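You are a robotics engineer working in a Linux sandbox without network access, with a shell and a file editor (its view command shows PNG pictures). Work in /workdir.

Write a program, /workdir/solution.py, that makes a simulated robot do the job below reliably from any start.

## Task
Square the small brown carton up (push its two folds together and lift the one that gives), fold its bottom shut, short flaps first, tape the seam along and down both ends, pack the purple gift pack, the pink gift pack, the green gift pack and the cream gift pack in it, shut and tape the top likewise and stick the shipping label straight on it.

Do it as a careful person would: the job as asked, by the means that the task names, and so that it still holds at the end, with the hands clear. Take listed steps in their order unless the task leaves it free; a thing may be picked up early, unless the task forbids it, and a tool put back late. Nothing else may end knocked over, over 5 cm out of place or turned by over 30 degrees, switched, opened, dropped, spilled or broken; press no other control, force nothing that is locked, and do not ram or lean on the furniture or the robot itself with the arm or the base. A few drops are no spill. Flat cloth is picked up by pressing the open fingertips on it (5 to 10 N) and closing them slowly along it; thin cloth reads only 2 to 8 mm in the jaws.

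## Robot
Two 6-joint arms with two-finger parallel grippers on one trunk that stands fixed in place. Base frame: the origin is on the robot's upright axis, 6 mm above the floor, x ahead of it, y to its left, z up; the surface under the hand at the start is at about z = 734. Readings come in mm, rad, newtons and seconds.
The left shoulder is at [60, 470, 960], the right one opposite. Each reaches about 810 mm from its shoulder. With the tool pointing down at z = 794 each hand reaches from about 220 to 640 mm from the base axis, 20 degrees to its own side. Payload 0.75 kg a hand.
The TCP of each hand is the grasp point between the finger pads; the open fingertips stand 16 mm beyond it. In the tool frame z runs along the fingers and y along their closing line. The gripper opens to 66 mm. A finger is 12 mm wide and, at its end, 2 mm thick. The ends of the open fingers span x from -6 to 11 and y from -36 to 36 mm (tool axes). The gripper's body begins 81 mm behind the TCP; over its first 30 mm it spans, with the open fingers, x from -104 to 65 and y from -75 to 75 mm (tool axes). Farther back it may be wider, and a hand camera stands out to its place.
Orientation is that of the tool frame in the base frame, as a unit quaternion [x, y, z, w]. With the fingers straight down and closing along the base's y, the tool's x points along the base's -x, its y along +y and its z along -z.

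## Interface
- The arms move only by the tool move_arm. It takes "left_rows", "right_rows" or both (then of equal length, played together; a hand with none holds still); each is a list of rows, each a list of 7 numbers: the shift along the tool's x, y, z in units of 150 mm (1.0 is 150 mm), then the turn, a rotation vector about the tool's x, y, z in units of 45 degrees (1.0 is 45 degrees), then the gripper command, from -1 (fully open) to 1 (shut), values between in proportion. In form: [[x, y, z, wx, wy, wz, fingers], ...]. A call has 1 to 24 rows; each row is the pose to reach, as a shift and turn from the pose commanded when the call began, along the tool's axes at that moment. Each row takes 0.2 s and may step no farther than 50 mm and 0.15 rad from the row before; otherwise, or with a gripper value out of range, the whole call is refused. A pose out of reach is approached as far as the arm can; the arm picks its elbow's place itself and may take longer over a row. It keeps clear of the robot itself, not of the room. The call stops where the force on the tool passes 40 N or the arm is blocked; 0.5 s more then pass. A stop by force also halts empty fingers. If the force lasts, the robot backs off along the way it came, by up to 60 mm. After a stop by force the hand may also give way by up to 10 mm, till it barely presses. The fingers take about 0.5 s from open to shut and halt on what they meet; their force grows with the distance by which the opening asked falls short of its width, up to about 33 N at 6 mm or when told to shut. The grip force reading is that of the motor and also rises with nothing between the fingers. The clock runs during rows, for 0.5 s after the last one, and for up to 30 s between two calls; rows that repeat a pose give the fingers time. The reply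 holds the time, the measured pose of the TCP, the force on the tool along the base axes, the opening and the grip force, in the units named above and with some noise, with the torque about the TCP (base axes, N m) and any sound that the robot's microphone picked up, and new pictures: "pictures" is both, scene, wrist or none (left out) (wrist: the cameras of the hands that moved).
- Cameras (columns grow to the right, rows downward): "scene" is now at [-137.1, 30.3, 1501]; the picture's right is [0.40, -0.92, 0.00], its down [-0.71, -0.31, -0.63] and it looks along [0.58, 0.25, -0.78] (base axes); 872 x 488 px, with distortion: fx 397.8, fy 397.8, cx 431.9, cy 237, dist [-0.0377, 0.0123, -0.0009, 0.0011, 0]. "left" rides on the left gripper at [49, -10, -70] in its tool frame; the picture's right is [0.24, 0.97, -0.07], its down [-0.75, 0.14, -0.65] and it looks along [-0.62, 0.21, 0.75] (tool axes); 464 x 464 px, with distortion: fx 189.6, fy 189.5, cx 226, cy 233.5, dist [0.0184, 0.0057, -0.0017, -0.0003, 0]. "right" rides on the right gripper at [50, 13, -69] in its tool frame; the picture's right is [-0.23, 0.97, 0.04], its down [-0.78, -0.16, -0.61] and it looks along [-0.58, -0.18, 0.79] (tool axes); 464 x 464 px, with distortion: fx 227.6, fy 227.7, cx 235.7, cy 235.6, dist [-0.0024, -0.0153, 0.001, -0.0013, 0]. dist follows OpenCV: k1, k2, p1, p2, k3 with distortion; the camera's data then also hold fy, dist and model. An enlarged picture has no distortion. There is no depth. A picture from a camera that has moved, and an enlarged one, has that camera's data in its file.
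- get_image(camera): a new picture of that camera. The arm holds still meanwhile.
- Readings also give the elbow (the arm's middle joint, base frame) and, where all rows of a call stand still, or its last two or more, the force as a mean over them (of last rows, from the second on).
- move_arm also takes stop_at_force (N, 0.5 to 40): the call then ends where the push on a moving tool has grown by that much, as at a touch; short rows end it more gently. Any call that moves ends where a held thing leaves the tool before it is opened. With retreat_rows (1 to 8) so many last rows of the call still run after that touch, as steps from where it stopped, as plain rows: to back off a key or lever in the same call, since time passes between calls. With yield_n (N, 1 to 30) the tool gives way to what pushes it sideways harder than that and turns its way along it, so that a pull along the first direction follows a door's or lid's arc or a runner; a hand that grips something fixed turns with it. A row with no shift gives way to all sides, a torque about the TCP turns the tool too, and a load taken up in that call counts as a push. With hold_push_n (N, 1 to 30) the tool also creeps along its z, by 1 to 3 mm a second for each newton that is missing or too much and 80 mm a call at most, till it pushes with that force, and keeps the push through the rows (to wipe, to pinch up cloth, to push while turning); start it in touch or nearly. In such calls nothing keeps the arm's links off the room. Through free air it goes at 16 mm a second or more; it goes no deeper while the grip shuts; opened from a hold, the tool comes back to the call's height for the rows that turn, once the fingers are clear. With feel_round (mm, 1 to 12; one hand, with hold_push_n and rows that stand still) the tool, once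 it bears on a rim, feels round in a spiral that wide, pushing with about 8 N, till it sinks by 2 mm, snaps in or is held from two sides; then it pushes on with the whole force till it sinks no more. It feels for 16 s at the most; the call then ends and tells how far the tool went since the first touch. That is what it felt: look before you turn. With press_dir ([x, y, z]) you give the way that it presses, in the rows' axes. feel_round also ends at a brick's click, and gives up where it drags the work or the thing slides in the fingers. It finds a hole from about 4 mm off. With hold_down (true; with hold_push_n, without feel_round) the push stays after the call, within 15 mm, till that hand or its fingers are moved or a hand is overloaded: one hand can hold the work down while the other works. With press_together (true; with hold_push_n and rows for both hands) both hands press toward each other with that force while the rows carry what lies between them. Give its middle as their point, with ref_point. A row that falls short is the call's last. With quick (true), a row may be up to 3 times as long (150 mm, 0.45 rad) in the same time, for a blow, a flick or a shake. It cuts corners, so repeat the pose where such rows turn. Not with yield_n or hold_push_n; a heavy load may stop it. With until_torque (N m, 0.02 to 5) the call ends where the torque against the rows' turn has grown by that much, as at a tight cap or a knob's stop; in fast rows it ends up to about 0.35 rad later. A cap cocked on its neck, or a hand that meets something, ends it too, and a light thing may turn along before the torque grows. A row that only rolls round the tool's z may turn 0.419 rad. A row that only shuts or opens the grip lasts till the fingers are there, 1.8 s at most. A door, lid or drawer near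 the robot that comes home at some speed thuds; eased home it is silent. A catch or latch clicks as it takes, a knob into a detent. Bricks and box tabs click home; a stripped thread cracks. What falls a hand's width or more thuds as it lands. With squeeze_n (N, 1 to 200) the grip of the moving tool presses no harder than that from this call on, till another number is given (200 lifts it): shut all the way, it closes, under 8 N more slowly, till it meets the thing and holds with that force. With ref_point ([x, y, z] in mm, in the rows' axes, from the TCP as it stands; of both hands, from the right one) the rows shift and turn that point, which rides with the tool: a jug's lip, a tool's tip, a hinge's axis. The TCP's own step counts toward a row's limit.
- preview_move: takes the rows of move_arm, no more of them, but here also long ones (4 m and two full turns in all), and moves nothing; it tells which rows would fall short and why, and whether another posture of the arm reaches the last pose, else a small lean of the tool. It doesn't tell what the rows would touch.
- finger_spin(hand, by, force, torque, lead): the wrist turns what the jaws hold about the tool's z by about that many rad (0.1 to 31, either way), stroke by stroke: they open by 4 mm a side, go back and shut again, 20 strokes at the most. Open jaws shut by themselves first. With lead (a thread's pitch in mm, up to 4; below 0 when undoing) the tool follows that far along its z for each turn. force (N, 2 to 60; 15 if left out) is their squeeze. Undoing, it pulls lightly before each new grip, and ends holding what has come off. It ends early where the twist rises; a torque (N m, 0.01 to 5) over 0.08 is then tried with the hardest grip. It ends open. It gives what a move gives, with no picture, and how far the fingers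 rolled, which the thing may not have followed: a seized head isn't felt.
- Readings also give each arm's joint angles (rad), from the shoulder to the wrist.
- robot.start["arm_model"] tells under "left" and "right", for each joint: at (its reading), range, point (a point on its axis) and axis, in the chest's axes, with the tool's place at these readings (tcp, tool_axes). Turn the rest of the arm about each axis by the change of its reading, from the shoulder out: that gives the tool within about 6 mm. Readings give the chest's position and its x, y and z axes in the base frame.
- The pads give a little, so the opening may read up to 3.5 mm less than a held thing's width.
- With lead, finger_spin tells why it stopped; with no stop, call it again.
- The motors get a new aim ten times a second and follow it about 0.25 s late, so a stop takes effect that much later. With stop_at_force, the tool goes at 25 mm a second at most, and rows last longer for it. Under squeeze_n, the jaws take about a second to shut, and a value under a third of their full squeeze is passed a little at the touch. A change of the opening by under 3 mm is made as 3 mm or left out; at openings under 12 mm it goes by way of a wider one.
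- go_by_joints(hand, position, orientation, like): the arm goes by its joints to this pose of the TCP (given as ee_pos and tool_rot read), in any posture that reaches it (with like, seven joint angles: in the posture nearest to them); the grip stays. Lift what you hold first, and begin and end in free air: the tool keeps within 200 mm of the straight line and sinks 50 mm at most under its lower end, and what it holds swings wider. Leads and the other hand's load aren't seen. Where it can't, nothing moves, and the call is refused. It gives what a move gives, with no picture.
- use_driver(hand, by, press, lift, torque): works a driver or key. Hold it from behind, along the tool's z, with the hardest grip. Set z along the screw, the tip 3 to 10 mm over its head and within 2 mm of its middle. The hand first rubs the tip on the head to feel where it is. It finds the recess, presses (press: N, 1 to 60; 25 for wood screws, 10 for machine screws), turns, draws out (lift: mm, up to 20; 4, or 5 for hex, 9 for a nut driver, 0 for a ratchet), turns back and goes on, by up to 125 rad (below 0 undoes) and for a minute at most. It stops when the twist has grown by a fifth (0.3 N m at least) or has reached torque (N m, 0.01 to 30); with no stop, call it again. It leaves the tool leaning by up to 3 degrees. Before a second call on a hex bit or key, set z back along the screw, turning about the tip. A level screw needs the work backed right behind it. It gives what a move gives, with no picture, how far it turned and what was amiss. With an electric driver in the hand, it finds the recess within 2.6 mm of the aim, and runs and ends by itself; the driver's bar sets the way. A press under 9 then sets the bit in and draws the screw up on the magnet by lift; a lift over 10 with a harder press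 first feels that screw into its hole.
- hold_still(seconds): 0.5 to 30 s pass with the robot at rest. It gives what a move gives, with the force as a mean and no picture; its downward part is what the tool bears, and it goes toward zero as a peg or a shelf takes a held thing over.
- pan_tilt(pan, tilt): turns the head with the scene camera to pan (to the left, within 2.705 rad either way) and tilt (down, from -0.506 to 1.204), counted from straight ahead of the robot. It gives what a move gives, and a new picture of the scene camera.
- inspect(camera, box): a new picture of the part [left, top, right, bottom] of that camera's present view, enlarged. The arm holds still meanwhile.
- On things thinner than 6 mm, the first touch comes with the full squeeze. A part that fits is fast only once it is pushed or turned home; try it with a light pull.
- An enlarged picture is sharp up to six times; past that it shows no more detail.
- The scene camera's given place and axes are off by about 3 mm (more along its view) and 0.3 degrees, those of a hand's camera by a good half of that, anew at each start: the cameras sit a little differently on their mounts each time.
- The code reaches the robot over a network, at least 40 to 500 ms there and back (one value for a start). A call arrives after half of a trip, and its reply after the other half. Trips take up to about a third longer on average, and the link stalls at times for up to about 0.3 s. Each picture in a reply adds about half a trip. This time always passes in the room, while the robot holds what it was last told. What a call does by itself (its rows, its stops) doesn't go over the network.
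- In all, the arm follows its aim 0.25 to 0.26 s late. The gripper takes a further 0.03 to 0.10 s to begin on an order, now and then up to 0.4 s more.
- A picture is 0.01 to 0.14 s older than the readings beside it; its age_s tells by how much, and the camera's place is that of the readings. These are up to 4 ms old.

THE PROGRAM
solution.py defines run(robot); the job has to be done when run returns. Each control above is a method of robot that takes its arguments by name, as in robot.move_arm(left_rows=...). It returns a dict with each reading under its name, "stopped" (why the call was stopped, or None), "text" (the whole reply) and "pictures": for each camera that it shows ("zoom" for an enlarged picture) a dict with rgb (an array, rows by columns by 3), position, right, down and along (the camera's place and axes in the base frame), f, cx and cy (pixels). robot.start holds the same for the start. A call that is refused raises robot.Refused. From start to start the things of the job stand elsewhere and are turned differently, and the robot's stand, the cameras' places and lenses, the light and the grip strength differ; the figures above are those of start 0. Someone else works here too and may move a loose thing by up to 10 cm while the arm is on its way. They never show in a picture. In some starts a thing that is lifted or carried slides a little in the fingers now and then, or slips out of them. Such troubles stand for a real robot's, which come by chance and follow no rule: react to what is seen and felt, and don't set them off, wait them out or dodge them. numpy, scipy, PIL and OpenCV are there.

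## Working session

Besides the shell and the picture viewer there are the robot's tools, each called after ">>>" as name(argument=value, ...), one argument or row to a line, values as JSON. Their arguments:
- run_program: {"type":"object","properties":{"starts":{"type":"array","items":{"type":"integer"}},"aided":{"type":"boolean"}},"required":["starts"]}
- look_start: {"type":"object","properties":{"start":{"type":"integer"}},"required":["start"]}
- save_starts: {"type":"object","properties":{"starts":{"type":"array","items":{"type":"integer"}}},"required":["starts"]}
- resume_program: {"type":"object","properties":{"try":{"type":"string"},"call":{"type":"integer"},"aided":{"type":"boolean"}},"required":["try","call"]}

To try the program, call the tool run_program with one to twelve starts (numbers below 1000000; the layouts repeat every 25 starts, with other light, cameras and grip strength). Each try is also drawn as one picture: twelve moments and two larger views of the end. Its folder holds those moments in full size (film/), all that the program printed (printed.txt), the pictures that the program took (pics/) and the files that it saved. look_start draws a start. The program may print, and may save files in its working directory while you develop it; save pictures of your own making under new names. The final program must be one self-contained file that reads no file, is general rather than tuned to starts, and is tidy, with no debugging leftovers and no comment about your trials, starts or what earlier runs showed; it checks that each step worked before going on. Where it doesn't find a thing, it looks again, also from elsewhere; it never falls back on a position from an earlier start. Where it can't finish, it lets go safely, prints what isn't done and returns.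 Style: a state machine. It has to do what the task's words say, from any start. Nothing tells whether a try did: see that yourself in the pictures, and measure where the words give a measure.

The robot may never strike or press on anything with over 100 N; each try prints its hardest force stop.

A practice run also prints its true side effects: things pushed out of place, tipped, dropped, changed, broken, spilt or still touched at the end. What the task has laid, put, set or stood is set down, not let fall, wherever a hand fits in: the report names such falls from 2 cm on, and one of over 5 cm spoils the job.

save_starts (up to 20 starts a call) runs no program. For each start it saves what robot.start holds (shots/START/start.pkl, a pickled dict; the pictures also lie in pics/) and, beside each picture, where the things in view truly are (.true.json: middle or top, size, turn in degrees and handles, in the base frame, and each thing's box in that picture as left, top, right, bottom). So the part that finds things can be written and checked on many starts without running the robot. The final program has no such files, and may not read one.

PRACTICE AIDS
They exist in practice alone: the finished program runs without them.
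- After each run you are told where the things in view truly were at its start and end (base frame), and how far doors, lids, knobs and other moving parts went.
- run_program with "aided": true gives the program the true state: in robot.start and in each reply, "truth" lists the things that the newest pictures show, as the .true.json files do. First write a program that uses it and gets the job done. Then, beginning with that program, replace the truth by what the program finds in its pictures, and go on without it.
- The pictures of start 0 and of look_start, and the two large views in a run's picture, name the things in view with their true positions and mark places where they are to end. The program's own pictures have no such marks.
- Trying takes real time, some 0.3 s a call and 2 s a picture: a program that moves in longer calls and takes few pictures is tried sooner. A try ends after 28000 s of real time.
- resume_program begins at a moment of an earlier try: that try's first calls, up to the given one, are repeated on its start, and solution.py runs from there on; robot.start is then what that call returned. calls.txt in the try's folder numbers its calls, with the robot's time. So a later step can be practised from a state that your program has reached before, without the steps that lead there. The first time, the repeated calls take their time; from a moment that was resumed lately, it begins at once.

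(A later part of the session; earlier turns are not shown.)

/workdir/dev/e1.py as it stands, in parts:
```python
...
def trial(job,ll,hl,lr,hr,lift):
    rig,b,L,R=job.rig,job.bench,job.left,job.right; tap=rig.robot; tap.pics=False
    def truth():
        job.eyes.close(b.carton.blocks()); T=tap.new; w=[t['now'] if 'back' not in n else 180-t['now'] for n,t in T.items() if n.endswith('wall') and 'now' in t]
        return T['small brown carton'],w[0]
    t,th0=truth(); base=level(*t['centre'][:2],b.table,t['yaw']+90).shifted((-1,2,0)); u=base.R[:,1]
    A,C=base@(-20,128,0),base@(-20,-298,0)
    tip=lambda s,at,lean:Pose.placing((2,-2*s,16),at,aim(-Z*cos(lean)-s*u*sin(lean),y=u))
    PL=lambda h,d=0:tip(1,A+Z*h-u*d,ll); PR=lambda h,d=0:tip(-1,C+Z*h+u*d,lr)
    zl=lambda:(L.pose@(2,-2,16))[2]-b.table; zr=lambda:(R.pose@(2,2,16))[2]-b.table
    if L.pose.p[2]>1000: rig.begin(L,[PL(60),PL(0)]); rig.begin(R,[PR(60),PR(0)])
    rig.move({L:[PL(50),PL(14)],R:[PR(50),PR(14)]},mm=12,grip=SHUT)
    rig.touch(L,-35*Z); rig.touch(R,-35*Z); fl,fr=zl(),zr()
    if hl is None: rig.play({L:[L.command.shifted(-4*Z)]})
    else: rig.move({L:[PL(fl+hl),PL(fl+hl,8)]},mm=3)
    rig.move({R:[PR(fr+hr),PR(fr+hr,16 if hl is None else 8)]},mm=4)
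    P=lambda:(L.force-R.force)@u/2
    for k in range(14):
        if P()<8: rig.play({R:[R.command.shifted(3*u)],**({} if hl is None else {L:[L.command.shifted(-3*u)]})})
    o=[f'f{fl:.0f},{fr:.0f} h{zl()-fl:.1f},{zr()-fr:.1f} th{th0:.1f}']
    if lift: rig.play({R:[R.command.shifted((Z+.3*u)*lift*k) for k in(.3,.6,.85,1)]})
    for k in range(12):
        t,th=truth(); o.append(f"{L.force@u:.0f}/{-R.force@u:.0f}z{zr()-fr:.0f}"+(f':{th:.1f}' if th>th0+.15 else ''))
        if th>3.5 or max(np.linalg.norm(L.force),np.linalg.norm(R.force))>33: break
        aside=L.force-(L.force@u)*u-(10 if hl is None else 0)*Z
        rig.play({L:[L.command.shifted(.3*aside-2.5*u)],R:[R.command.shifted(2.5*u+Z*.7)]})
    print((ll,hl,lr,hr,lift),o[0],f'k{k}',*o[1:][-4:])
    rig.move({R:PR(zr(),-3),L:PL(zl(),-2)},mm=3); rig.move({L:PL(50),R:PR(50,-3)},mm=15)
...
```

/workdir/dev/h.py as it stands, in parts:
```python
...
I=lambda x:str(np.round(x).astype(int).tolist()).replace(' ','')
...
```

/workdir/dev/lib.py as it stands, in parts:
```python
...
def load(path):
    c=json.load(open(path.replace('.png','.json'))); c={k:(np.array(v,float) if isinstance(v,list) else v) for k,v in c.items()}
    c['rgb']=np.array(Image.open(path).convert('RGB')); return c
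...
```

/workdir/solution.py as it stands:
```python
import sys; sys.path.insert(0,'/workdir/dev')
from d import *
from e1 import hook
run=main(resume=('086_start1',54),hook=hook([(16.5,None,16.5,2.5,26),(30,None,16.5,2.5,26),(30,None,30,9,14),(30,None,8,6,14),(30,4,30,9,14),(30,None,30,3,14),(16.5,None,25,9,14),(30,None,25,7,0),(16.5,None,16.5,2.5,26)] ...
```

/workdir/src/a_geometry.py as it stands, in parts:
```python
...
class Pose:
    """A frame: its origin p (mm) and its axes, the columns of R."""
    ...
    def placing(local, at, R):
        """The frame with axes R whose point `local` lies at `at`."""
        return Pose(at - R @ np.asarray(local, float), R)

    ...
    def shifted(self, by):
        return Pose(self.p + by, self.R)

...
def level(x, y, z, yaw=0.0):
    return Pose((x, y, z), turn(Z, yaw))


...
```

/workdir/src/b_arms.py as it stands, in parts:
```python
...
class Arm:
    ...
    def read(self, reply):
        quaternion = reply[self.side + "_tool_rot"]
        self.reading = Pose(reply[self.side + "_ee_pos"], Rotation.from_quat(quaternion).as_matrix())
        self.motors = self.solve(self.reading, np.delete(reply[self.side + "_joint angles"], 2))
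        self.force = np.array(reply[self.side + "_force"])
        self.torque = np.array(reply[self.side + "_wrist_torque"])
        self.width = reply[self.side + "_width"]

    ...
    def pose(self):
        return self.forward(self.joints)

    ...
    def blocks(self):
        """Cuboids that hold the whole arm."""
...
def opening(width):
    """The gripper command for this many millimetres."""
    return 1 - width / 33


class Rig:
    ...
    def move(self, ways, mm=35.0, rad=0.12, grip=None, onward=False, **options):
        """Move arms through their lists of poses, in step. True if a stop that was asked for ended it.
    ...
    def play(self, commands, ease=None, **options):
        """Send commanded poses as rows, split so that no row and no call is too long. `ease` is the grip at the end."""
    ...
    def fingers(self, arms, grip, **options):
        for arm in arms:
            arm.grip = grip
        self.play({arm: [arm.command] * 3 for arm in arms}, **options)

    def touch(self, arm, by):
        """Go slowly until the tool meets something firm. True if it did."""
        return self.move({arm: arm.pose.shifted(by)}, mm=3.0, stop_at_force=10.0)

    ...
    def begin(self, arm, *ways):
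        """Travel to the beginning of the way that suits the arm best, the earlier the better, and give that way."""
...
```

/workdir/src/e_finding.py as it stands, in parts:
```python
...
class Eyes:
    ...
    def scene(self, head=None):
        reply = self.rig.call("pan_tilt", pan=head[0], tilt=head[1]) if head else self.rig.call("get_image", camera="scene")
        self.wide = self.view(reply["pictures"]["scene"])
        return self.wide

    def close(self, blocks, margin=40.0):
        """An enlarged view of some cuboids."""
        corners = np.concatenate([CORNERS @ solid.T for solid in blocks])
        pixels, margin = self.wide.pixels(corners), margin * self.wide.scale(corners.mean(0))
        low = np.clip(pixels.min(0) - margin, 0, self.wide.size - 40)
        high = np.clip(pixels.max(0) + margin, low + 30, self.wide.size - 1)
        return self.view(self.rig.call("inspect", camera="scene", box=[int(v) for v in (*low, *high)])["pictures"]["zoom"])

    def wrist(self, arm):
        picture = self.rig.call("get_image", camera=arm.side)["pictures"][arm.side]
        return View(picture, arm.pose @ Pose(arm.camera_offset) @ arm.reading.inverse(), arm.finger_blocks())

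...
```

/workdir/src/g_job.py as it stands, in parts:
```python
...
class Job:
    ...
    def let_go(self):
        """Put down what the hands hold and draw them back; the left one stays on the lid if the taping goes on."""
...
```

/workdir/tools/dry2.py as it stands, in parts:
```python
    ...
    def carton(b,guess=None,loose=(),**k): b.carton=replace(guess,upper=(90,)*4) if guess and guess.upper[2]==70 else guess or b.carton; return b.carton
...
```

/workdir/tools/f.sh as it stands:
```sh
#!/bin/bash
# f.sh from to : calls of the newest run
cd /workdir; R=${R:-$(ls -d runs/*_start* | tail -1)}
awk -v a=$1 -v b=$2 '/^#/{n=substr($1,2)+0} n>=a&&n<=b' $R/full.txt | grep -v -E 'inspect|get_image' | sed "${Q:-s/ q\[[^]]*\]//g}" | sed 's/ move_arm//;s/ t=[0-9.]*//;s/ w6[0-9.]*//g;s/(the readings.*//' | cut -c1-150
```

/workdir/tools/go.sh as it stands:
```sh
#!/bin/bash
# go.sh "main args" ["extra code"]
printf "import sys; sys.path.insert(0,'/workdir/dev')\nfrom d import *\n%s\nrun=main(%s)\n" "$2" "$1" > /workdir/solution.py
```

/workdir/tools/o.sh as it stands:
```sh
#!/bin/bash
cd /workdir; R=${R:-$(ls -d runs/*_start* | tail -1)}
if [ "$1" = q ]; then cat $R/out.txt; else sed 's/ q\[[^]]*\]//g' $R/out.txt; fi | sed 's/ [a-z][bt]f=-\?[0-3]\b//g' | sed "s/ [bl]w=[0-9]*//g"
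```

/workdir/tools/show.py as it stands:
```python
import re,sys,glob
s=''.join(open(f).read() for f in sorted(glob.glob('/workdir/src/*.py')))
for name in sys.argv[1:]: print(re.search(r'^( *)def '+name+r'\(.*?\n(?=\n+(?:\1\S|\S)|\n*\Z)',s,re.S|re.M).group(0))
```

```bash
cd /workdir && cat dev/d.py && cat src/f_bench.py
```

```text
"""harness for the real program: logs calls, pictures, fits and pickles the job at each state"""
import sys,time,copyreg,traceback; sys.path.insert(0,'/workdir/dev')
import h
from h import *
class Tap:
    def __init__(s,robot,n=0):
        s.r=robot; s.start=robot.start; s.Refused=robot.Refused; s.n=n; s.T={}; s.new={}; s.job=None; s.full=open('full.txt','w',buffering=1); os.makedirs('my',exist_ok=True); s.peak=0; s.pics=True
    def __reduce__(s): return (int,())
    def __getattr__(s,name):
        def f(**k):
            fr=[x for x in traceback.extract_stack() if x.filename.endswith('g_job.py')]
            r=getattr(s.r,name)(**k); s.n+=1; arms=s.job.rig.arms
            if 'left_ee_pos' in r:
                for a in arms: a.read(r); s.peak=max(s.peak,np.linalg.norm(a.force))
            if r.get('pictures'): s.new={t['name']:t for t in r.get('truth') or []}; s.T.update(s.new)
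            for n,c in r.get('pictures',{}).items() if s.pics else ():
                Image.fromarray(c['rgb']).save(f'my/{s.n:03d}_{n}.png',compress_level=1)
                json.dump({**{a:(b.tolist() if hasattr(b,'tolist') else b) for a,b in c.items() if a!='rgb'},'shift':s.job.eyes.shift.tolist(),'state':getattr(s.job.state,'__name__',''),'arms':{a.side:dict(p=a.reading.p.tolist(),R=a.reading.R.tolist(),q=a.joints.tolist(),w=a.width,off=a.camera_offset.tolist()) for a in arms},'truth':s.new},open(f'my/{s.n:03d}_{n}.json','w'))
            print(f"#{s.n} L{fr[-1].lineno if fr else 0} {name}",*[f"{a.side[0]} p{I(a.pose.p)} F{I(a.force)} w{a.width} q{I(np.degrees(a.joints))}" for a in arms if a.side+'_rows' in k or k.get('hand')==a.side],file=s.full)
            if name not in('inspect','get_image'):
                ex=[l[:160] for l in r['text'].split('\n') if not l.startswith(('time_s','left_','right_','chest','head pan','left joints allow','right joints allow','stops so far'))]
                if ex:
                    print('   !!',ex,file=s.full); ex=[l for l in ex if 'as much as was asked' not in l and not re.fullmatch('heard:( rip,?| snap,?)+',l)]
                    if ex: print(f'   #{s.n} L{fr[-1].lineno if fr else 0} !!',*[re.sub(r'\(the readings.*|; the commanded.*|, approached as far as the arm can','',l) for l in ex])
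            if name=='go_by_joints': print(f'   #{s.n} swing')
            return r
        return f
NOTE=[]
def watch(tap):
    def wrap(name,fmt):
        f=getattr(h,name); f=getattr(f,'inner',f)
        def g(*a,**k):
            r=f(*a,**k)
            try: NOTE.append(f'#{tap.n}'+fmt(r,*a))
            except Exception as e: NOTE.append(f'#{tap.n}{name}?{type(e).__name__}')
            return r
        g.inner=f; setattr(h,name,g)
    def near(F):
        c=[(np.linalg.norm(F@o-vec(*t['centre'])),F@o-t['centre']) for n,t in tap.new.items() if 'centre' in t and 'goal' not in n for o in [vec(-37,-10,0) if 'gun' in n else vec(0,0,-t['size'][2]/2) if 'pack' in n else vec(0,0,0)]]
        c=[x for x in c if x[0]<60]
        return I(min(c,key=lambda x:x[0])[1]) if c else ''
    def cart(r,*a):
        o=f'C{r[1]:.2f} '+cstr(r[0])
        if 'small brown carton' in tap.new:
            t=truecarton(tap.new,r[0]); e=np.abs(np.r_[r[0].frame.p-t.frame.p,2*wrapped(r[0].frame.yaw-t.frame.yaw),r[0].corner-t.corner,(vec(*r[0].upper)-t.upper)*.7])
            o=f'C{r[1]:.2f}'+(I(r[0].upper) if a[3] else '')+(f'th{t.corner:.0f}' if abs(t.corner-90)>4 else '')+(' ERR '+cstr(r[0],t) if e.max()>5 else '')
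        return o
    def held(r,views,shape,frame,pivot,*a):
        d=frame.inverse()@r[0]; o=f'H{r[1]:.2f}{I(d@pivot-pivot)}{I(np.degrees(rotvec(d.R)))}'
        if len(shape)>1 and 'red tape gun' in tap.new: o+='rollerErr'+I(r[0]@Gun.ROLLER-truegun(tap.new['red tape gun'],r[0])@(Gun.ROLLER+(37,10,0)))
        return o+(near(r[0]) if len(shape)==1 else '')
    wrap('find_tape',lambda r,*a:'T'+''.join('.<>#'[a+2*b] for a,b in r).replace('#####','='))
    wrap('find_carton',cart); wrap('find_held',held)
    wrap('slide',lambda r,*a:f'S{r[1]:.2f}'+near(r[0]))
    wrap('find_lying_carton',lambda r,*a:f'Ly{r[2]:.2f} th{r[1]:.0f}'+near(r[0]))
    wrap('calibrate',lambda r,*a:f'cal{r[2]:.2f} '+' '.join(str(np.degrees(z)).replace('  ',' ') for z in r[0].values())+I(r[1]))
    for n in('find_flat_carton','find_pack','find_gun','find_label'): wrap(n,lambda r,*a,n=n:f'{n[5]}{r[0]:.2f}')
def states(run):
    return pickle.load(open(sorted(glob.glob(f'/workdir/runs/{run}*/job.pkl'))[0],'rb'))
def main(resume=None,until=None,hook=None):
    def run(robot):
        sys.stdout=open('out.txt','w',buffering=1); tap=Tap(robot,resume[1] if resume else 0); log={}
        if resume:
            log={k:v for k,v in states(resume[0]).items() if k<=tap.n}; job=pickle.loads(log[tap.n]); job.rig.robot=tap
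        else: job=Job(tap)
        tap.job=job; watch(tap)
        try:
            if hook: hook(job)
            while True:
                w=job.eyes.wide
                if w: job.eyes.wide=copy.copy(w); job.eyes.wide.tones=None
                log[tap.n]=pickle.dumps(job); job.eyes.wide=w; pickle.dump(log,open('job.pkl','wb'))
                if not job.state or job.state.__name__==until or sum(job.failures.values())>getattr(job,'most',6): break
                n,name,t0=tap.n,job.state.__name__,time.process_time(); tap.peak=0; NOTE.clear()
                try: job.step()
                finally: print(f'@{n} {name} F{tap.peak:.0f} {time.process_time()-t0:.0f}s',*NOTE)
            print(f'@{tap.n} END',job.to_do[:1])
        except Exception: print(traceback.format_exc()[-900:])
    return run

class Bench:
    """What is known of the bench and the things on it. The see_ methods bring it up to date."""

    PLATFORM = box((-400, 178), (-800, 800), (780, 833))
    SIDE_WALL = box((-400, 1000), (600, 700), (600, 1700))

    def __init__(self, eyes):
        self.eyes = eyes
        self.table = 738.0
        self.white = self.base = self.carton = self.gun = self.label = None
        self.packs, self.pack_size = {}, Pack.SIZE

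    def pack_blocks(self):
        return [solid for frame in self.packs.values() for solid in moved(frame, Pack.shape(self.pack_size))]

    def neighbours(self):
        """Cuboids for all that stands round the carton."""
        blocks = [self.PLATFORM, self.SIDE_WALL, *self.pack_blocks()]
        if self.gun:
            blocks += moved(self.gun, Gun.BULK)
        if self.label:
            back_row = box((self.label.p[0] + 130, 1200), (-900, 900), (600, self.table + 330))
            blocks += [*moved(self.label, Label.FEEDER), back_row]
        return blocks

    def obstacles(self):
        top = box((100, 1000), (-900, 900), (600, self.table))
        return [top, *self.neighbours(), *(self.carton.blocks() if self.carton else [])]

    def roomiest(self, liked, frames, points):
        """Of the frames, the one nearest to `liked` that keeps these points of it clear of the neighbours."""
        neighbours = self.neighbours()
        return max(frames, key=lambda f: min(12, distances(f @ points, neighbours).min()) - vec(*f.gap(liked)) @ (0.1, 20))

    def see_flat_carton(self, measure_table=False):
        def finder(view):
            _, base = find_flat_carton(view, self.white, grid(180, 240, 10) + (420, 90, self.table))
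            numbers, share = fit([self.eyes.close(Carton.lying(base, 2).blocks(), 25)], lambda n: Carton.lying(level(*n), 2).blocks(),
                                 (*base.p, base.yaw), (15, 15, 10 if measure_table else 0.1, 5), (10, 7, 4, 2, 1.2))
            return level(*numbers) if share > 0.35 else None

        self.base = self.eyes.seek("flat carton", finder)
        self.carton, self.table = Carton.lying(self.base, 2), self.base.p[2]

    def see_lying_carton(self):
        for reach in (50, 130):
            view = self.eyes.close(Carton.lying(self.base, 25).blocks(), reach)
            base, corner, share = find_lying_carton([view], self.base, reach)
            if share > 0.4:
                self.base, self.carton = base, Carton.lying(base, corner)
                return
        self.see_flat_carton()

    def see_carton(self, guess=None, loose=(), reach=24):
        guess = guess or self.carton
        carton, share = find_carton([self.eyes.close(guess.blocks(), reach)], guess, reach, loose)
        if share < 0.5:
            farther = find_carton([self.eyes.close(guess.blocks(), 120)], guess, 120, loose)
            carton, share = max((carton, share), farther, key=lambda found: found[1])
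        if share < 0.4:
            raise Trouble("the carton does not look as it should")
        self.carton = carton
        return carton

    def pack_in(self, view, colour):
        """The frame and the size of a pack that lies on the bench, or None."""
        places = grid(290, 420, 6) + (490, 230, self.table + self.pack_size[2])
        score, top = find_pack(view, self.white + Pack.TONES[colour], self.pack_size, places)

        def frame(numbers):
            return level(*numbers[:2], self.table + numbers[5], numbers[2])

        close = self.eyes.close(moved(top, Pack.shape(self.pack_size))).unprinted(top.p)
        numbers, share = fit([close], lambda n: moved(frame(n), Pack.shape(n[3:] - 2 * Z)),
                             (*top.p[:2], top.yaw, *self.pack_size), (15, 15, 10, 5, 2, 2), (10, 7, 4, 2, 1.2))
        return (frame(numbers), numbers[3:]) if score > 0.1 and share > 0.4 else None

    def see_pack(self, colour):
        self.packs[colour], size = self.eyes.seek(f"{colour} gift pack", lambda view: self.pack_in(view, colour))
        return size

    def see_gun(self):
        def finder(view):
            score, gun = find_gun(view, grid(250, 300, 6) + (480, -330, self.table + Gun.HEIGHT))
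            gun, share = slide([self.eyes.close(moved(gun, Gun.BULK))], Gun.SHAPE, gun, (12, 7, 4, 2, 1.2))
            return gun if score > 0.15 and share > 0.45 else None

        self.gun = self.eyes.seek("tape gun", finder)

    def see_label(self):
        def finder(view):
            score, label = find_label(view, grid(200, 300, 7) + (630, -200, self.table + Label.HEIGHT))
            label, share = slide([self.eyes.close(moved(label, Label.EDGE))], Label.EDGE, label)
            return label if score > 0.3 and share > 0.5 else None

        self.label = self.eyes.seek("shipping label", finder)

    def still_there(self, arm, shape, frame):
        """Where the hand's own camera sees a thing that should lie at `frame`."""
        found, share = slide([self.eyes.wrist(arm).unprinted(frame.p)], shape, frame, (10, 7, 4, 2, 1.5))
        if share < 0.35:
            raise Trouble("a thing is no longer where it was")
        return found
```

```bash
cd /workdir && python3 - <<'E'
import re
s=open('dev/e1.py').read()
s=s.replace("job.eyes.close(b.carton.blocks()); T=tap.new;","job.eyes.scene(); T=tap.new;").replace("return T['small brown carton'],w[0]","return T['small brown carton'],(w[0] if w else -1)")
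open('dev/e1.py','w').write(s)
E
python3 tools/show.py scene close wrist; python3 - <<'E'
import json,glob
f=sorted(glob.glob('/workdir/runs/086_start1/my/*_scene.json'))[0]
T=json.load(open(f))['truth']
for n,t in T.items():
    if 'carton' in n or 'wall' in n: print(n,t)
E
```

```text
    def scene(self, head=None):
        reply = self.rig.call("pan_tilt", pan=head[0], tilt=head[1]) if head else self.rig.call("get_image", camera="scene")
        self.wide = self.view(reply["pictures"]["scene"])
        return self.wide

    def close(self, blocks, margin=40.0):
        """An enlarged view of some cuboids."""
        corners = np.concatenate([CORNERS @ solid.T for solid in blocks])
        pixels, margin = self.wide.pixels(corners), margin * self.wide.scale(corners.mean(0))
        low = np.clip(pixels.min(0) - margin, 0, self.wide.size - 40)
        high = np.clip(pixels.max(0) + margin, low + 30, self.wide.size - 1)
        return self.view(self.rig.call("inspect", camera="scene", box=[int(v) for v in (*low, *high)])["pictures"]["zoom"])

    def wrist(self, arm):
        picture = self.rig.call("get_image", camera=arm.side)["pictures"][arm.side]
        return View(picture, arm.pose @ Pose(arm.camera_offset) @ arm.reading.inverse(), arm.finger_blocks())

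small brown carton {'name': 'small brown carton', 'centre': [378.0, 60.0, 737.0], 'size': [240.0, 101.0, 4.0], 'yaw': -99.0, 'tilt': 0, 'foot_top_z': [736.0, 739.0]}
small brown carton inside {'name': 'small brown carton inside', 'top': [334.0, 67.0, 824.0], 'size': [228.0, 158.0], 'yaw': -99.0}
```

```bash
cd /workdir && cat dev/e1.py | head -8 && python3 - <<'E'
import json,glob
for f in sorted(glob.glob('/workdir/runs/086_start1/my/*.json'))[:40:3]:
    T=json.load(open(f))['truth']
    print(f[-16:],[ (n,t.get('now')) for n,t in T.items() if 'wall' in n or 'flap' in n])
E
grep -n "def truecarton" -A14 dev/h.py
```

```text
from d import *
def trial(job,ll,hl,lr,hr,lift):
    rig,b,L,R=job.rig,job.bench,job.left,job.right; tap=rig.robot; tap.pics=False
    def truth():
        job.eyes.scene(); T=tap.new; w=[t['now'] if 'back' not in n else 180-t['now'] for n,t in T.items() if n.endswith('wall') and 'now' in t]
        return T['small brown carton'],(w[0] if w else -1)
    t,th0=truth(); base=level(*t['centre'][:2],b.table,t['yaw']+90).shifted((-1,2,0)); u=base.R[:,1]
    A,C=base@(-20,128,0),base@(-20,-298,0)
y/005_scene.json []
y/008_scene.json []
my/011_zoom.json []
y/014_scene.json []
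my/017_zoom.json []
my/021_left.json [('small brown carton left bottom flap', 0.0), ('small brown carton front bottom flap', 0.0), ('small brown carton left wall', 2.0), ('small brown carton left top flap', 0.0), ('small brown carton back bottom flap', 0.0), ('small brown carton front top flap', 0.0), ('small brown carton back wall', 178.0), ('small brown carton back top flap', 0.0)]
my/028_left.json [('small brown carton left bottom flap', 0.0), ('small brown carton front bottom flap', 0.0), ('small brown carton left wall', 2.0), ('small brown carton back bottom flap', 0.0), ('small brown carton left top flap', 0.0), ('small brown carton back wall', 178.0), ('small brown carton front top flap', 0.0), ('small brown carton back top flap', 0.0)]
y/035_right.json [('small brown carton right wall', 2.0), ('small brown carton right bottom flap', -0.0), ('small brown carton back wall', 178.0), ('small brown carton back bottom flap', 0.0), ('small brown carton back top flap', 0.0), ('small brown carton front bottom flap', 0.0), ('small brown carton front top flap', 0.0), ('small brown carton left wall', 2.0)]
my/041_zoom.json []
my/047_zoom.json [('small brown carton left wall', 2.0), ('small brown carton left bottom flap', 0.0), ('small brown carton right bottom flap', -0.0), ('small brown carton back wall', 178.0), ('small brown carton back bottom flap', 0.0), ('small brown carton front bottom flap', 0.0), ('small brown carton left top flap', 0.0), ('small brown carton back top flap', 0.0), ('small brown carton front top flap', 0.0)]
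y/055_scene.json []
my/088_zoom.json []
my/115_zoom.json [('small brown carton left wall', 87.7), ('small brown carton right wall', 87.7), ('small brown carton left bottom flap', 93.5), ('small brown carton right bottom flap', 93.6)]
my/125_zoom.json [('small brown carton back bottom flap', -0.0), ('small brown carton back wall', 92.3), ('small brown carton left bottom flap', 93.4), ('small brown carton left wall', 87.7), ('small brown carton right bottom flap', 93.6), ('small brown carton back top flap', -0.7), ('small brown carton front bottom flap', -1.4), ('small brown carton left top flap', 0.0)]
95:def truecarton(T,guess=None):
96-    """standing carton from a truth dict"""
97-    t=T['small brown carton']; now={n.replace('small brown carton ',''):x['now'] for n,x in T.items() if 'now' in x and 'brown carton ' in n}
98-    up=t['centre'][2]<835; y=turn(Z,t['yaw'])@X*(1 if up else -1); V=np.cross(y,Z)
99-    th=([v if 'back' not in n else 180-v for n,v in now.items() if n.endswith('wall')]+[88])[0]; th=180-th if up else th
100-    sides=('right','left','front','back') if up else Carton.SIDES
101-    return Carton(Pose(vec(*t['centre'])+85*(V*sin(th)-y*cos(th))+1.75*V,aim(Z,y=y)),th,tuple(now.get(f"{k} {'top' if up else 'bottom'} flap",g) for k,g in zip(sides,guess.upper if guess else (90,)*4)),90*up)
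102-def cstr(c,ref=None):
103-    if ref is None: return f'{I(c.frame.p)} yaw{c.frame.yaw:.1f} th{c.corner:.1f} {I(c.upper)}'
104-    return f'{I(c.frame.p-ref.frame.p)} yaw{wrapped(c.frame.yaw-ref.frame.yaw):.1f} th{c.corner-ref.corner:.1f} {I(vec(*c.upper)-ref.upper)}'
```

```bash
cd /workdir && python3 - <<'E'
s=open('dev/e1.py').read()
s=s.replace("job.eyes.scene(); T=tap.new;","job.eyes.wrist(L); T=tap.new;").replace("return T['small brown carton'],(w[0] if w else -1)","return tap.T['small brown carton'],(w[0] if w else -1)").replace("    t,th0=truth();","    job.eyes.scene(); t,th0=truth();")
s=s.replace("(f':{th:.1f}' if th>th0+.15 else '')","(f':{th:.1f}' if abs(th-2)>.15 else '')")
open('dev/e1.py','w').write(s)
E
```

```text
(no output)
```

>>> resume_program(
  try="086_start1",
  call=54,
  aided=true,
)

```text
start 1: the program ran to its end; ended at 565 s after 400 calls; force stops 0; side effects: order carton hangs over the edge; picture: runs/089_start1/film.png
truly, at the start (base frame, mm): small brown carton middle [378.0, 60.0, 737.0], turned -99.0 degrees; purple gift pack middle [364.0, 347.0, 752.0], turned -127.0 degrees; small brown carton inside top [334.0, 67.0, 824.0], turned -99.0 degrees; pink gift pack middle [479.0, 327.0, 752.0], turned -82.0 degrees; green gift pack middle [597.0, 325.0, 752.0], turned -115.0 degrees; cream gift pack middle [710.0, 328.0, 752.0], turned -96.0 degrees; shipping label middle [672.0, -265.0, 811.0], turned -93.0 degrees; small brown carton back wall middle [352.0, -108.0, 747.0], turned to 178.0 degrees (shut 90.0, open 0.0); small brown carton back bottom flap middle [260.0, -94.0, 747.0], turned to 0.0 degrees (shut 90.0, open 0.0); small brown carton back top flap middle [445.0, -122.0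, 747.0], turned to 0.0 degrees (shut 90.0, open 0.0); small brown carton left wall middle [383.0, 95.0, 744.0], turned to 2.0 degrees (shut 90.0, open 0.0); small brown carton front bottom flap middle [285.0, 74.0, 737.0], turned to 0.0 degrees (shut 90.0, open 0.0); small brown carton front top flap middle [471.0, 46.0, 737.0], turned to 0.0 degrees (shut 90.0, open 0.0); small brown carton left bottom flap middle [294.0, 108.0, 744.0], turned to 0.0 degrees (shut 90.0, open 0.0); small brown carton left top flap middle [472.0, 81.0, 744.0], turned to 0.0 degrees (shut 90.0, open 0.0); red tape gun middle [443.0, -438.0, 765.0], turned 4.0 degrees
truly, at the end (base frame, mm): small brown carton middle [293.0, 164.0, 737.0], turned -106.0 degrees; purple gift pack middle [364.0, 348.0, 752.0], turned -127.0 degrees; small brown carton inside top [250.0, 176.0, 824.0], turned -106.0 degrees; pink gift pack middle [479.0, 327.0, 752.0], turned -82.0 degrees; green gift pack middle [597.0, 325.0, 752.0], turned -115.0 degrees; cream gift pack middle [710.0, 328.0, 752.0], turned -96.0 degrees; shipping label middle [672.0, -265.0, 811.0], turned -93.0 degrees; small brown carton left wall middle [302.0, 198.0, 744.0], turned to 2.0 degrees (shut 90.0, open 0.0); small brown carton left bottom flap middle [216.0, 222.0, 744.0], turned to 0.7 degrees (shut 90.0, open 0.0); small brown carton right bottom flap middle [151.0, -10.0, 739.0], turned to -1.4 degrees (shut 90.0, open 0.0); small brown carton back wall middle [247.0, 0.0, 747.0], turned to 178.0 degrees (shut 90.0, open 0.0); small brown carton left top flap middle [389.0, 174.0, 744.0], turned to -0.0 degrees (shut 90.0, open 0.0); small brown carton front bottom flap middle [202.0, 189.0, 737.0], turned to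 -1.1 degrees (shut 90.0, open 0.0); small brown carton back bottom flap middle [157.0, 25.0, 746.0], turned to 1.4 degrees (shut 90.0, open 0.0); small brown carton front top flap middle [383.0, 139.0, 738.0], turned to 0.4 degrees (shut 90.0, open 0.0); small brown carton back top flap middle [338.0, -25.0, 747.0], turned to 0.3 degrees (shut 90.0, open 0.0)
truly, parts that move: small brown carton back wall turns from 90 (shut) to 0 (open) degrees: 178 at the start, 173.6 to 178 on the way, 178 at the end; small brown carton back bottom flap turns from 90 (shut) to 0 (open) degrees: 0 at the start, 0 to 1.5 on the way, 1.4 at the end; small brown carton back top flap turns from 90 (shut) to 0 (open) degrees: 0 at the start, -0.1 to 0.3 on the way, 0.3 at the end; small brown carton left wall turns from 90 (shut) to 0 (open) degrees: 2 at the start, 2 to 6.4 on the way, 2 at the end; small brown carton front bottom flap turns from 90 (shut) to 0 (open) degrees: 0 at the start, -2.6 to 0.6 on the way, -1.1 at the end; small brown carton front top flap turns from 90 (shut) to 0 (open) degrees: 0 at the start, 0 to 0.5 on the way, 0.4 at the end; small brown carton left bottom flap turns from 90 (shut) to 0 (open) degrees: 0 at the start, -0.2 to 2.9 on the way, 0.7 at the end; small brown carton left top flap turns from 90 (shut) to 0 (open) degrees: 0 at the start, -0.2 to 0 on the way, -0 at the end
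```

```bash
cd /workdir && tools/o.sh
```

```text
(16.5, None, 16.5, 2.5, 26) f1,3 h0.4,6.8 th-1.0 k11 7/3z29 13/3z32 15/3z34 14/3z35
(30, None, 16.5, 2.5, 26) f2,-4 h0.0,4.8 th2.0 k8 26/24z15 26/27z16 27/30z17 28/33z18:6.4
(30, None, 30, 9, 14) f2,-3 h0.2,13.2 th2.0 k11 6/2z21 5/2z22 5/2z23 6/2z24
(30, None, 8, 6, 14) f2,-4 h0.5,9.5 th2.0 k7 17/23z14 19/24z15 23/27z16 29/32z15
   #215 L0 !! right hand out of reach: row 4 (row 4: the arm would meet the robot's body; short by 6.0 mm and 0.0 rad)
(30, 4, 30, 9, 14) f6,16 h11.8,39.5 th2.0 k11 2/3z53 1/4z54 3/4z56 3/5z58
   #262 L0 !! right hand out of reach: row 6 (row 6: the arm would meet the robot's body; short by 8.0 mm and 0.017 rad)
   #264 L0 !! right hand out of reach: row 1 (row 1: the arm would meet the robot's body; short by 12.0 mm and 0.105 rad)
(30, None, 30, 3, 14) f62,92 h-3.4,41.5 th2.0 k11 1/6z62 1/5z62 1/5z63 2/6z64
   #308 L0 !! right hand out of reach: row 10 (row 10: the arm would meet the robot's body; short by 12.0 mm and 0.017 rad)
   #311 L0 !! right hand out of reach: row 6 (row 6: the arm would meet the robot's body; short by 6.0 mm and 0.0 rad)
(16.5, None, 25, 9, 14) f104,147 h-1.8,96.7 th2.0 k11 1/5z119 1/6z120 1/6z120 1/6z121
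   #360 L0 !! heard: thud
(30, None, 25, 7, 0) f108,148 h-1.0,95.0 th3.4 k11 0/6z101 1/6z104 1/6z105 0/6z106
(16.5, None, 16.5, 2.5, 26) f110,146 h-2.0,90.7 th2.0 k11 2/6z125 1/6z125 1/6z127 1/6z127
@454 END ['square the carton up']
```

```bash
cd /workdir && tools/f.sh 55 118 | cut -c1-170
```

```text
#57 L0 l p[369,223,817] F[1,-1,3] w0.0
#58 L0 r p[358,-211,819] F[1,1,2] w0.0
#59 L0 l p[371,222,770] F[-1,0,2] w0.0 r p[362,-211,774] F[1,1,2] w0.0
#60 L0 l p[372,221,752] F[-3,1,5] w0.0
   !! ["stopped in row 10 (left hand): the force on the tool changed by as much as was asked; the commanded pose now lies on the row's line, as far al
#61 L0 r p[364,-209,754] F[0,0,3] w0.0
   !! ["stopped in row 11 (right hand): the force on the tool changed by as much as was asked; the commanded pose now lies on the row's line, as far a
#62 L0 l p[372,221,752] F[-2,4,8] w0.0
#63 L0 r p[361,-201,760] F[-5,-3,3] w0.0
#64 L0 r p[362,-198,761] F[-5,-3,2] w0.0
#65 L0 r p[362,-194,761] F[-5,-4,2] w0.0
#66 L0 r p[363,-191,761] F[-4,-4,3] w0.0
#67 L0 r p[363,-188,761] F[-5,-4,1] w0.0
#68 L0 r p[362,-185,761] F[-4,-4,2] w0.0
#69 L0 r p[362,-184,761] F[-5,-3,1] w0.0
#70 L0 r p[362,-180,762] F[-5,-3,2] w0.0
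#71 L0 r p[363,-177,761] F[-4,-4,2] w0.0
#72 L0 r p[362,-174,762] F[-4,-4,2] w0.0
#73 L0 r p[362,-172,762] F[-4,-4,2] w0.0
#74 L0 r p[362,-169,762] F[-4,-5,3] w0.0
#75 L0 r p[363,-165,761] F[-5,-5,2] w0.0
#76 L0 r p[363,-163,761] F[-4,-4,1] w0.0
#77 L0 r p[362,-161,761] F[-4,-4,2] w0.0
#78 L0 r p[358,-157,770] F[-1,-1,-5] w0.0
#80 L0 l p[373,220,752] F[-5,8,12] w0.0 r p[358,-153,772] F[-1,-1,-4] w0.0
#82 L0 l p[373,220,752] F[-3,9,13] w0.0 r p[359,-150,774] F[-1,-1,-4] w0.0
#84 L0 l p[373,220,752] F[-6,14,17] w0.0 r p[359,-147,775] F[-1,-2,-3] w0.0
#86 L0 l p[373,220,752] F[-2,13,15] w0.0 r p[359,-145,777] F[-2,-2,-3] w0.0
#88 L0 l p[373,220,752] F[-2,17,14] w0.0 r p[360,-142,778] F[-2,-2,-4] w0.0
#90 L0 l p[366,207,753] F[-4,3,1] w0.0 r p[360,-140,780] F[-3,-2,-3] w0.0
#92 L0 l p[364,206,752] F[-4,6,5] w0.0 r p[360,-137,782] F[-2,-2,-2] w0.0
#94 L0 l p[364,205,752] F[-3,7,6] w0.0 r p[361,-135,784] F[-1,-3,-3] w0.0
#96 L0 l p[365,204,752] F[-7,13,13] w0.0 r p[362,-131,786] F[-3,-3,-2] w0.0
#98 L0 l p[365,204,752] F[-5,15,16] w0.0 r p[362,-128,788] F[-3,-3,0] w0.0
#100 L0 l p[365,204,752] F[-1,14,16] w0.0 r p[363,-126,790] F[-4,-3,-1] w0.0
#102 L0 l p[359,193,754] F[-3,4,2] w0.0 r p[363,-124,790] F[-4,-3,0] w0.0
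#103 L0 l p[367,214,756] F[2,-4,-4] w0.0 r p[362,-193,793] F[6,4,-3] w0.0
#104 L0 l p[368,223,757] F[5,-3,-4] w0.0 r p[361,-218,794] F[5,3,-3] w0.0
#105 L0 l p[369,222,804] F[-1,0,-4] w0.0 r p[360,-219,805] F[4,2,-4] w0.0
#108 L0 l p[359,205,770] F[0,1,2] w0.0 r p[372,-233,770] F[-1,0,3] w0.0
#109 L0 l p[362,204,751] F[-1,1,5] w0.0
   !! ["stopped in row 11 (left hand): the force on the tool changed by as much as was asked; the commanded pose now lies on the row's line, as far al
#110 L0 r p[373,-232,747] F[-3,-2,7] w0.0
   !! ["stopped in row 12 (right hand): the force on the tool changed by as much as was asked; the commanded pose now lies on the row's line, as far a
#111 L0 l p[363,203,751] F[-2,2,4] w0.0
#112 L0 r p[371,-221,752] F[-5,-7,2] w0.0
#113 L0 r p[372,-220,752] F[-5,-9,3] w0.0
#114 L0 r p[372,-219,752] F[-6,-13,7] w0.0
#115 L0 r p[367,-218,761] F[-1,-11,-5] w0.0
#117 L0 l p[365,206,751] F[-4,12,9] w0.0 r p[368,-218,761] F[-2,-13,-4] w0.0
```

```bash
cd /workdir
cat > dev/e1.py <<'E'
from d import *
def trial(job,ll,lr,hr,lift):
    rig,b,L,R=job.rig,job.bench,job.left,job.right; tap=rig.robot; tap.pics=False
    def truth():
        job.eyes.wrist(L); T=tap.new; w=[t['now'] if 'back' not in n else 180-t['now'] for n,t in T.items() if n.endswith('wall') and 'now' in t]
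        return tap.T['small brown carton'],(w[0] if w else -1)
    job.eyes.scene(); t,th0=truth(); base=level(*t['centre'][:2],b.table,t['yaw']+90); u=base.R[:,1]
    A,C=base@(-5,133,0),base@(-5,-306,0)
    tip=lambda s,at,lean:Pose.placing((2,-2*s,16),at,aim(-Z*cos(lean)-s*u*sin(lean),y=u))
    PL=lambda h,d=0:tip(1,A+Z*h-u*d,ll); PR=lambda h,d=0:tip(-1,C+Z*h+u*d,lr)
    zl=lambda:(L.pose@(2,-2,16))[2]-b.table; zr=lambda:(R.pose@(2,2,16))[2]-b.table
    if L.pose.p[2]>1000: rig.begin(L,[PL(60),PL(0)]); rig.begin(R,[PR(60),PR(0)])
    rig.move({L:[PL(50),PL(14)],R:[PR(50),PR(14)]},mm=12,grip=SHUT)
    rig.touch(L,-35*Z); rig.touch(R,-35*Z); fl,fr=zl(),zr()-4*sin(lr)
    rig.play({L:[L.command.shifted(-4*Z)]})
    rig.move({R:PR(fr+hr-2)},mm=4)
    P=lambda:(L.force-R.force)@u/2; o=[]
    for k in range(16):
        if P()<7: rig.play({R:[R.command.shifted(3*u+.7*Z*(fr+hr-zr()))]}); o.append(f'{zr()-fr:.0f}')
    o=[f'f{fl:.0f},{fr:.0f} '+''.join(o[-8:])+f' h{zr()-fr:.1f} gap{(L.pose@(2,-2,16)-R.pose@(2,2,16))@u:.0f}']
    if P()>=7:
        rig.play({R:[R.command.shifted(Z*lift*k) for k in(.3,.6,.85,1)]})
        for k in range(14):
            t,th=truth(); o.append(f"{L.force@u:.0f}/{-R.force@u:.0f}z{zr()-fr:.0f}"+(f':{th:.1f}' if abs(th-2)>.15 else ''))
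            if th>3.5 or max(np.linalg.norm(L.force),np.linalg.norm(R.force))>33 or k>4 and P()<5: break
            aside=L.force-(L.force@u)*u-10*Z
            rig.play({L:[L.command.shifted(.3*aside-2*u)],R:[R.command.shifted(2*u+Z*.5)]})
    print((ll,lr,hr,lift),o[0],f'k{k}',*o[1:][-3:])
    rig.move({R:PR(8,10),L:PL(zl(),-2)},mm=3); rig.move({L:PL(50),R:PR(50,-3)},mm=15)
def hook(P):
    def f(job):
        for p in P:
            try: trial(job,*p)
            except Trouble as e: print(p,e); job.let_go()
        job.state=None
    return f
E
tools/go.sh "resume=('086_start1',54),hook=hook([(35,30,9,22),(35,30,7,22),(35,30,11,22),(35,30,5,22),(35,24,4,22),(50,30,8,22),(50,20,4,22),(35,40,8,22),(25,30,8,22),(35,30,9,22)])" "from e1 import hook"
```

```text
(no output)
```

>>> resume_program(
  try="086_start1",
  call=54,
  aided=true,
)

```text
start 1: the program ran to its end; ended at 444 s after 282 calls; force stops 2, the hardest at 40 N; side effects: none; picture: runs/090_start1/film.png
truly, at the start (base frame, mm): small brown carton middle [378.0, 60.0, 737.0], turned -99.0 degrees; purple gift pack middle [364.0, 347.0, 752.0], turned -127.0 degrees; small brown carton inside top [334.0, 67.0, 824.0], turned -99.0 degrees; pink gift pack middle [479.0, 327.0, 752.0], turned -82.0 degrees; green gift pack middle [597.0, 325.0, 752.0], turned -115.0 degrees; cream gift pack middle [710.0, 328.0, 752.0], turned -96.0 degrees; shipping label middle [672.0, -265.0, 811.0], turned -93.0 degrees; small brown carton back wall middle [352.0, -108.0, 747.0], turned to 178.0 degrees (shut 90.0, open 0.0); small brown carton back bottom flap middle [260.0, -94.0, 747.0], turned to 0.0 degrees (shut 90.0, open 0.0); small brown carton back top flap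 middle [445.0, -122.0, 747.0], turned to 0.0 degrees (shut 90.0, open 0.0); small brown carton left wall middle [383.0, 95.0, 744.0], turned to 2.0 degrees (shut 90.0, open 0.0); small brown carton front bottom flap middle [285.0, 74.0, 737.0], turned to 0.0 degrees (shut 90.0, open 0.0); small brown carton front top flap middle [471.0, 46.0, 737.0], turned to 0.0 degrees (shut 90.0, open 0.0); small brown carton left bottom flap middle [294.0, 108.0, 744.0], turned to 0.0 degrees (shut 90.0, open 0.0); small brown carton left top flap middle [472.0, 81.0, 744.0], turned to 0.0 degrees (shut 90.0, open 0.0); red tape gun middle [443.0, -438.0, 765.0], turned 4.0 degrees
truly, at the end (base frame, mm): small brown carton middle [378.0, 150.0, 737.0], turned -85.0 degrees; purple gift pack middle [352.0, 355.0, 752.0], turned -134.0 degrees; small brown carton inside top [333.0, 146.0, 824.0], turned -85.0 degrees; pink gift pack middle [480.0, 349.0, 752.0], turned -85.0 degrees; green gift pack middle [597.0, 325.0, 752.0], turned -115.0 degrees; cream gift pack middle [710.0, 328.0, 752.0], turned -96.0 degrees; shipping label middle [672.0, -265.0, 811.0], turned -93.0 degrees; small brown carton left wall middle [375.0, 185.0, 744.0], turned to 2.0 degrees (shut 90.0, open 0.0); small brown carton right wall middle [395.0, -54.0, 740.0], turned to 2.0 degrees (shut 90.0, open 0.0); small brown carton left bottom flap middle [285.0, 178.0, 744.0], turned to 0.1 degrees (shut 90.0, open 0.0); small brown carton left top flap middle [464.0, 193.0, 744.0], turned to 0.1 degrees (shut 90.0, open 0.0); small brown carton right bottom flap middle [306.0, -62.0, 740.0], turned to 0.1 degrees (shut 90.0, open 0.0); small brown carton back wall middle [392.0, -19.0, 747.0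], turned to 178.0 degrees (shut 90.0, open 0.0); small brown carton front bottom flap middle [284.0, 142.0, 737.0], turned to 0.2 degrees (shut 90.0, open 0.0); small brown carton front top flap middle [471.0, 158.0, 738.0], turned to 0.2 degrees (shut 90.0, open 0.0); small brown carton back bottom flap middle [299.0, -27.0, 747.0], turned to 0.1 degrees (shut 90.0, open 0.0)
truly, parts that move: small brown carton back wall turns from 90 (shut) to 0 (open) degrees: 178 at the start, 175.7 to 178 on the way, 178 at the end; small brown carton back bottom flap turns from 90 (shut) to 0 (open) degrees: 0 at the start, 0 to 0.1 on the way, 0.1 at the end; small brown carton back top flap turns from 90 (shut) to 0 (open) degrees: 0 at the start, 0 to 0.1 on the way, 0.1 at the end; small brown carton left wall turns from 90 (shut) to 0 (open) degrees: 2 at the start, 2 to 4.3 on the way, 2 at the end; small brown carton front bottom flap turns from 90 (shut) to 0 (open) degrees: 0 at the start, 0 to 0.2 on the way, 0.2 at the end; small brown carton front top flap turns from 90 (shut) to 0 (open) degrees: 0 at the start, 0 to 0.3 on the way, 0.2 at the end; small brown carton left bottom flap turns from 90 (shut) to 0 (open) degrees: 0 at the start, 0 to 0.1 on the way, 0.1 at the end; small brown carton left top flap turns from 90 (shut) to 0 (open) degrees: 0 at the start, 0 to 0.1 on the way, 0.1 at the end
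```

```bash
cd /workdir && tools/o.sh
```

```text
(35, 30, 9, 22) f4,-6 1010101010101010 h9.7 gap393 k15
(35, 30, 7, 22) f4,-6 139776766 h6.3 gap406 k5 13/11z13 13/13z14 14/13z14:4.3
(35, 30, 11, 22) f4,-6 1212111111111111 h10.6 gap387 k15
(35, 30, 5, 22) f5,-6 76555544 h4.3 gap406 k13 24/21z8 26/24z8 30/26z8
(35, 24, 4, 22) f7,-6 44434443 h2.6 gap407 k8 17/15z8:2.2 21/15z8:2.4 21/19z9:3.8
   #235 L0 !! stopped in row 6 (left hand): the force on the tool passed its limit at 40 N 
(50, 30, 8, 22) stopped in row 6 (left hand): the force on the tool passed its limit at 40 N (the readings are from after the stop)
   #246 L0 !! stopped in row 5 (left hand): the force on the tool passed its limit at 40 N 
(50, 20, 4, 22) stopped in row 5 (left hand): the force on the tool passed its limit at 40 N (the readings are from after the stop)
(35, 40, 8, 22) f14,-0 78788888 h7.9 gap386 k15
(25, 30, 8, 22) f2,-6 151399991010 h9.6 gap399 k5 15/1z10 13/1z11 3/2z11
(35, 30, 9, 22) f12,-6 910101010101010 h9.6 gap389 k15
@336 END ['square the carton up']
```

```bash
cd /workdir
cat > dev/e1.py <<'E'
from d import *
def trial(job,ll,wl,rights):
    rig,b,L,R=job.rig,job.bench,job.left,job.right; tap=rig.robot; tap.pics=False
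    def truth():
        job.eyes.wrist(L); T=tap.new; w=[t['now'] if 'back' not in n else 180-t['now'] for n,t in T.items() if n.endswith('wall') and 'now' in t]
        return tap.T['small brown carton'],(w[0] if w else -1)
    job.eyes.scene(); t,th0=truth(); base=level(*t['centre'][:2],b.table,t['yaw']+90); u=base.R[:,1]
    A,C=base@(-5,130,0),base@(-5,-306,0)
    tip=lambda s,at,lean,w=0:Pose.placing((2,-2*s if not w else s*w/2,16),at,aim(-Z*cos(lean)-s*u*sin(lean),y=u))
    PL=lambda h,d=0:tip(1,A+Z*h-u*d,ll,wl); PR=lambda h,d=0,lr=30:tip(-1,C+Z*h+u*d,lr)
    zl=lambda:(L.pose@(2,wl/2 or -2,16))[2]-b.table; zr=lambda:(R.pose@(2,2,16))[2]-b.table
    gap=lambda:(L.pose@(2,wl/2 or -2,16)-R.pose@(2,2,16))@u
    if L.pose.p[2]>1000: rig.begin(L,[PL(60),PL(0)]); rig.begin(R,[PR(60),PR(0)])
    rig.fingers([L],opening(wl)); rig.fingers([R],SHUT)
    rig.move({L:[PL(50),PL(14)],R:[PR(50),PR(14)]},mm=12)
    rig.touch(L,-35*Z); fl=zl(); rig.play({L:[L.command.shifted(-4*Z)]}); last=None
    for lr,hr in rights:
        if lr!=last: rig.move({R:PR(10,0,lr)},mm=6); rig.touch(R,-35*Z); fr=zr()-4*sin(lr); last=lr
        rig.move({R:PR(fr+hr-2,8,lr)},mm=4)
        P=lambda:-R.force@u
        for k in range(12):
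            if P()<11: rig.play({R:[R.command.shifted(3*u+.7*Z*(fr+hr-zr()))]})
        o=[f'f{fl:.0f},{fr:.0f} h{zr()-fr:.1f} gap{gap():.0f}']
        if P()>=11:
            rig.play({R:[R.command.shifted(Z*22*k) for k in(.3,.6,.85,1)]})
            for k in range(14):
                t,th=truth(); o.append(f"{P():.0f}z{zr()-fr:.0f}"+(f':{th:.1f}' if abs(th-2)>.15 else ''))
                if th>3.5 or max(np.linalg.norm(L.force),np.linalg.norm(R.force))>33 or k>4 and P()<7: break
                rig.play({R:[R.command.shifted(3*u+Z*.8)]})
        print((ll,wl,lr,hr),o[0],f'k{k}',*o[1:][-2:],f'L{I(L.force)} zl{zl()-fl:.1f} gap{gap():.0f}')
        rig.move({R:[PR(fr+hr,24,lr),PR(fr+hr,8,lr)]},mm=4)
    rig.move({L:PL(50,-3),R:PR(50,-3)},mm=15)
def hook(P):
    def f(job):
        for p in P:
            try: trial(job,*p)
            except Trouble as e: print(p,e); job.let_go()
        job.state=None
    return f
E
tools/go.sh "resume=('086_start1',54),hook=hook([(30,0,[(30,6),(30,4),(30,7.5),(30,2.5),(40,6),(40,4)]),(30,60,[(30,6),(30,4),(30,7.5),(30,2.5)]),(22,0,[(30,6),(30,4),(30,7.5)]),(30,3,[(30,6)])][:3])" "from e1 import hook"
```

```text
(no output)
```

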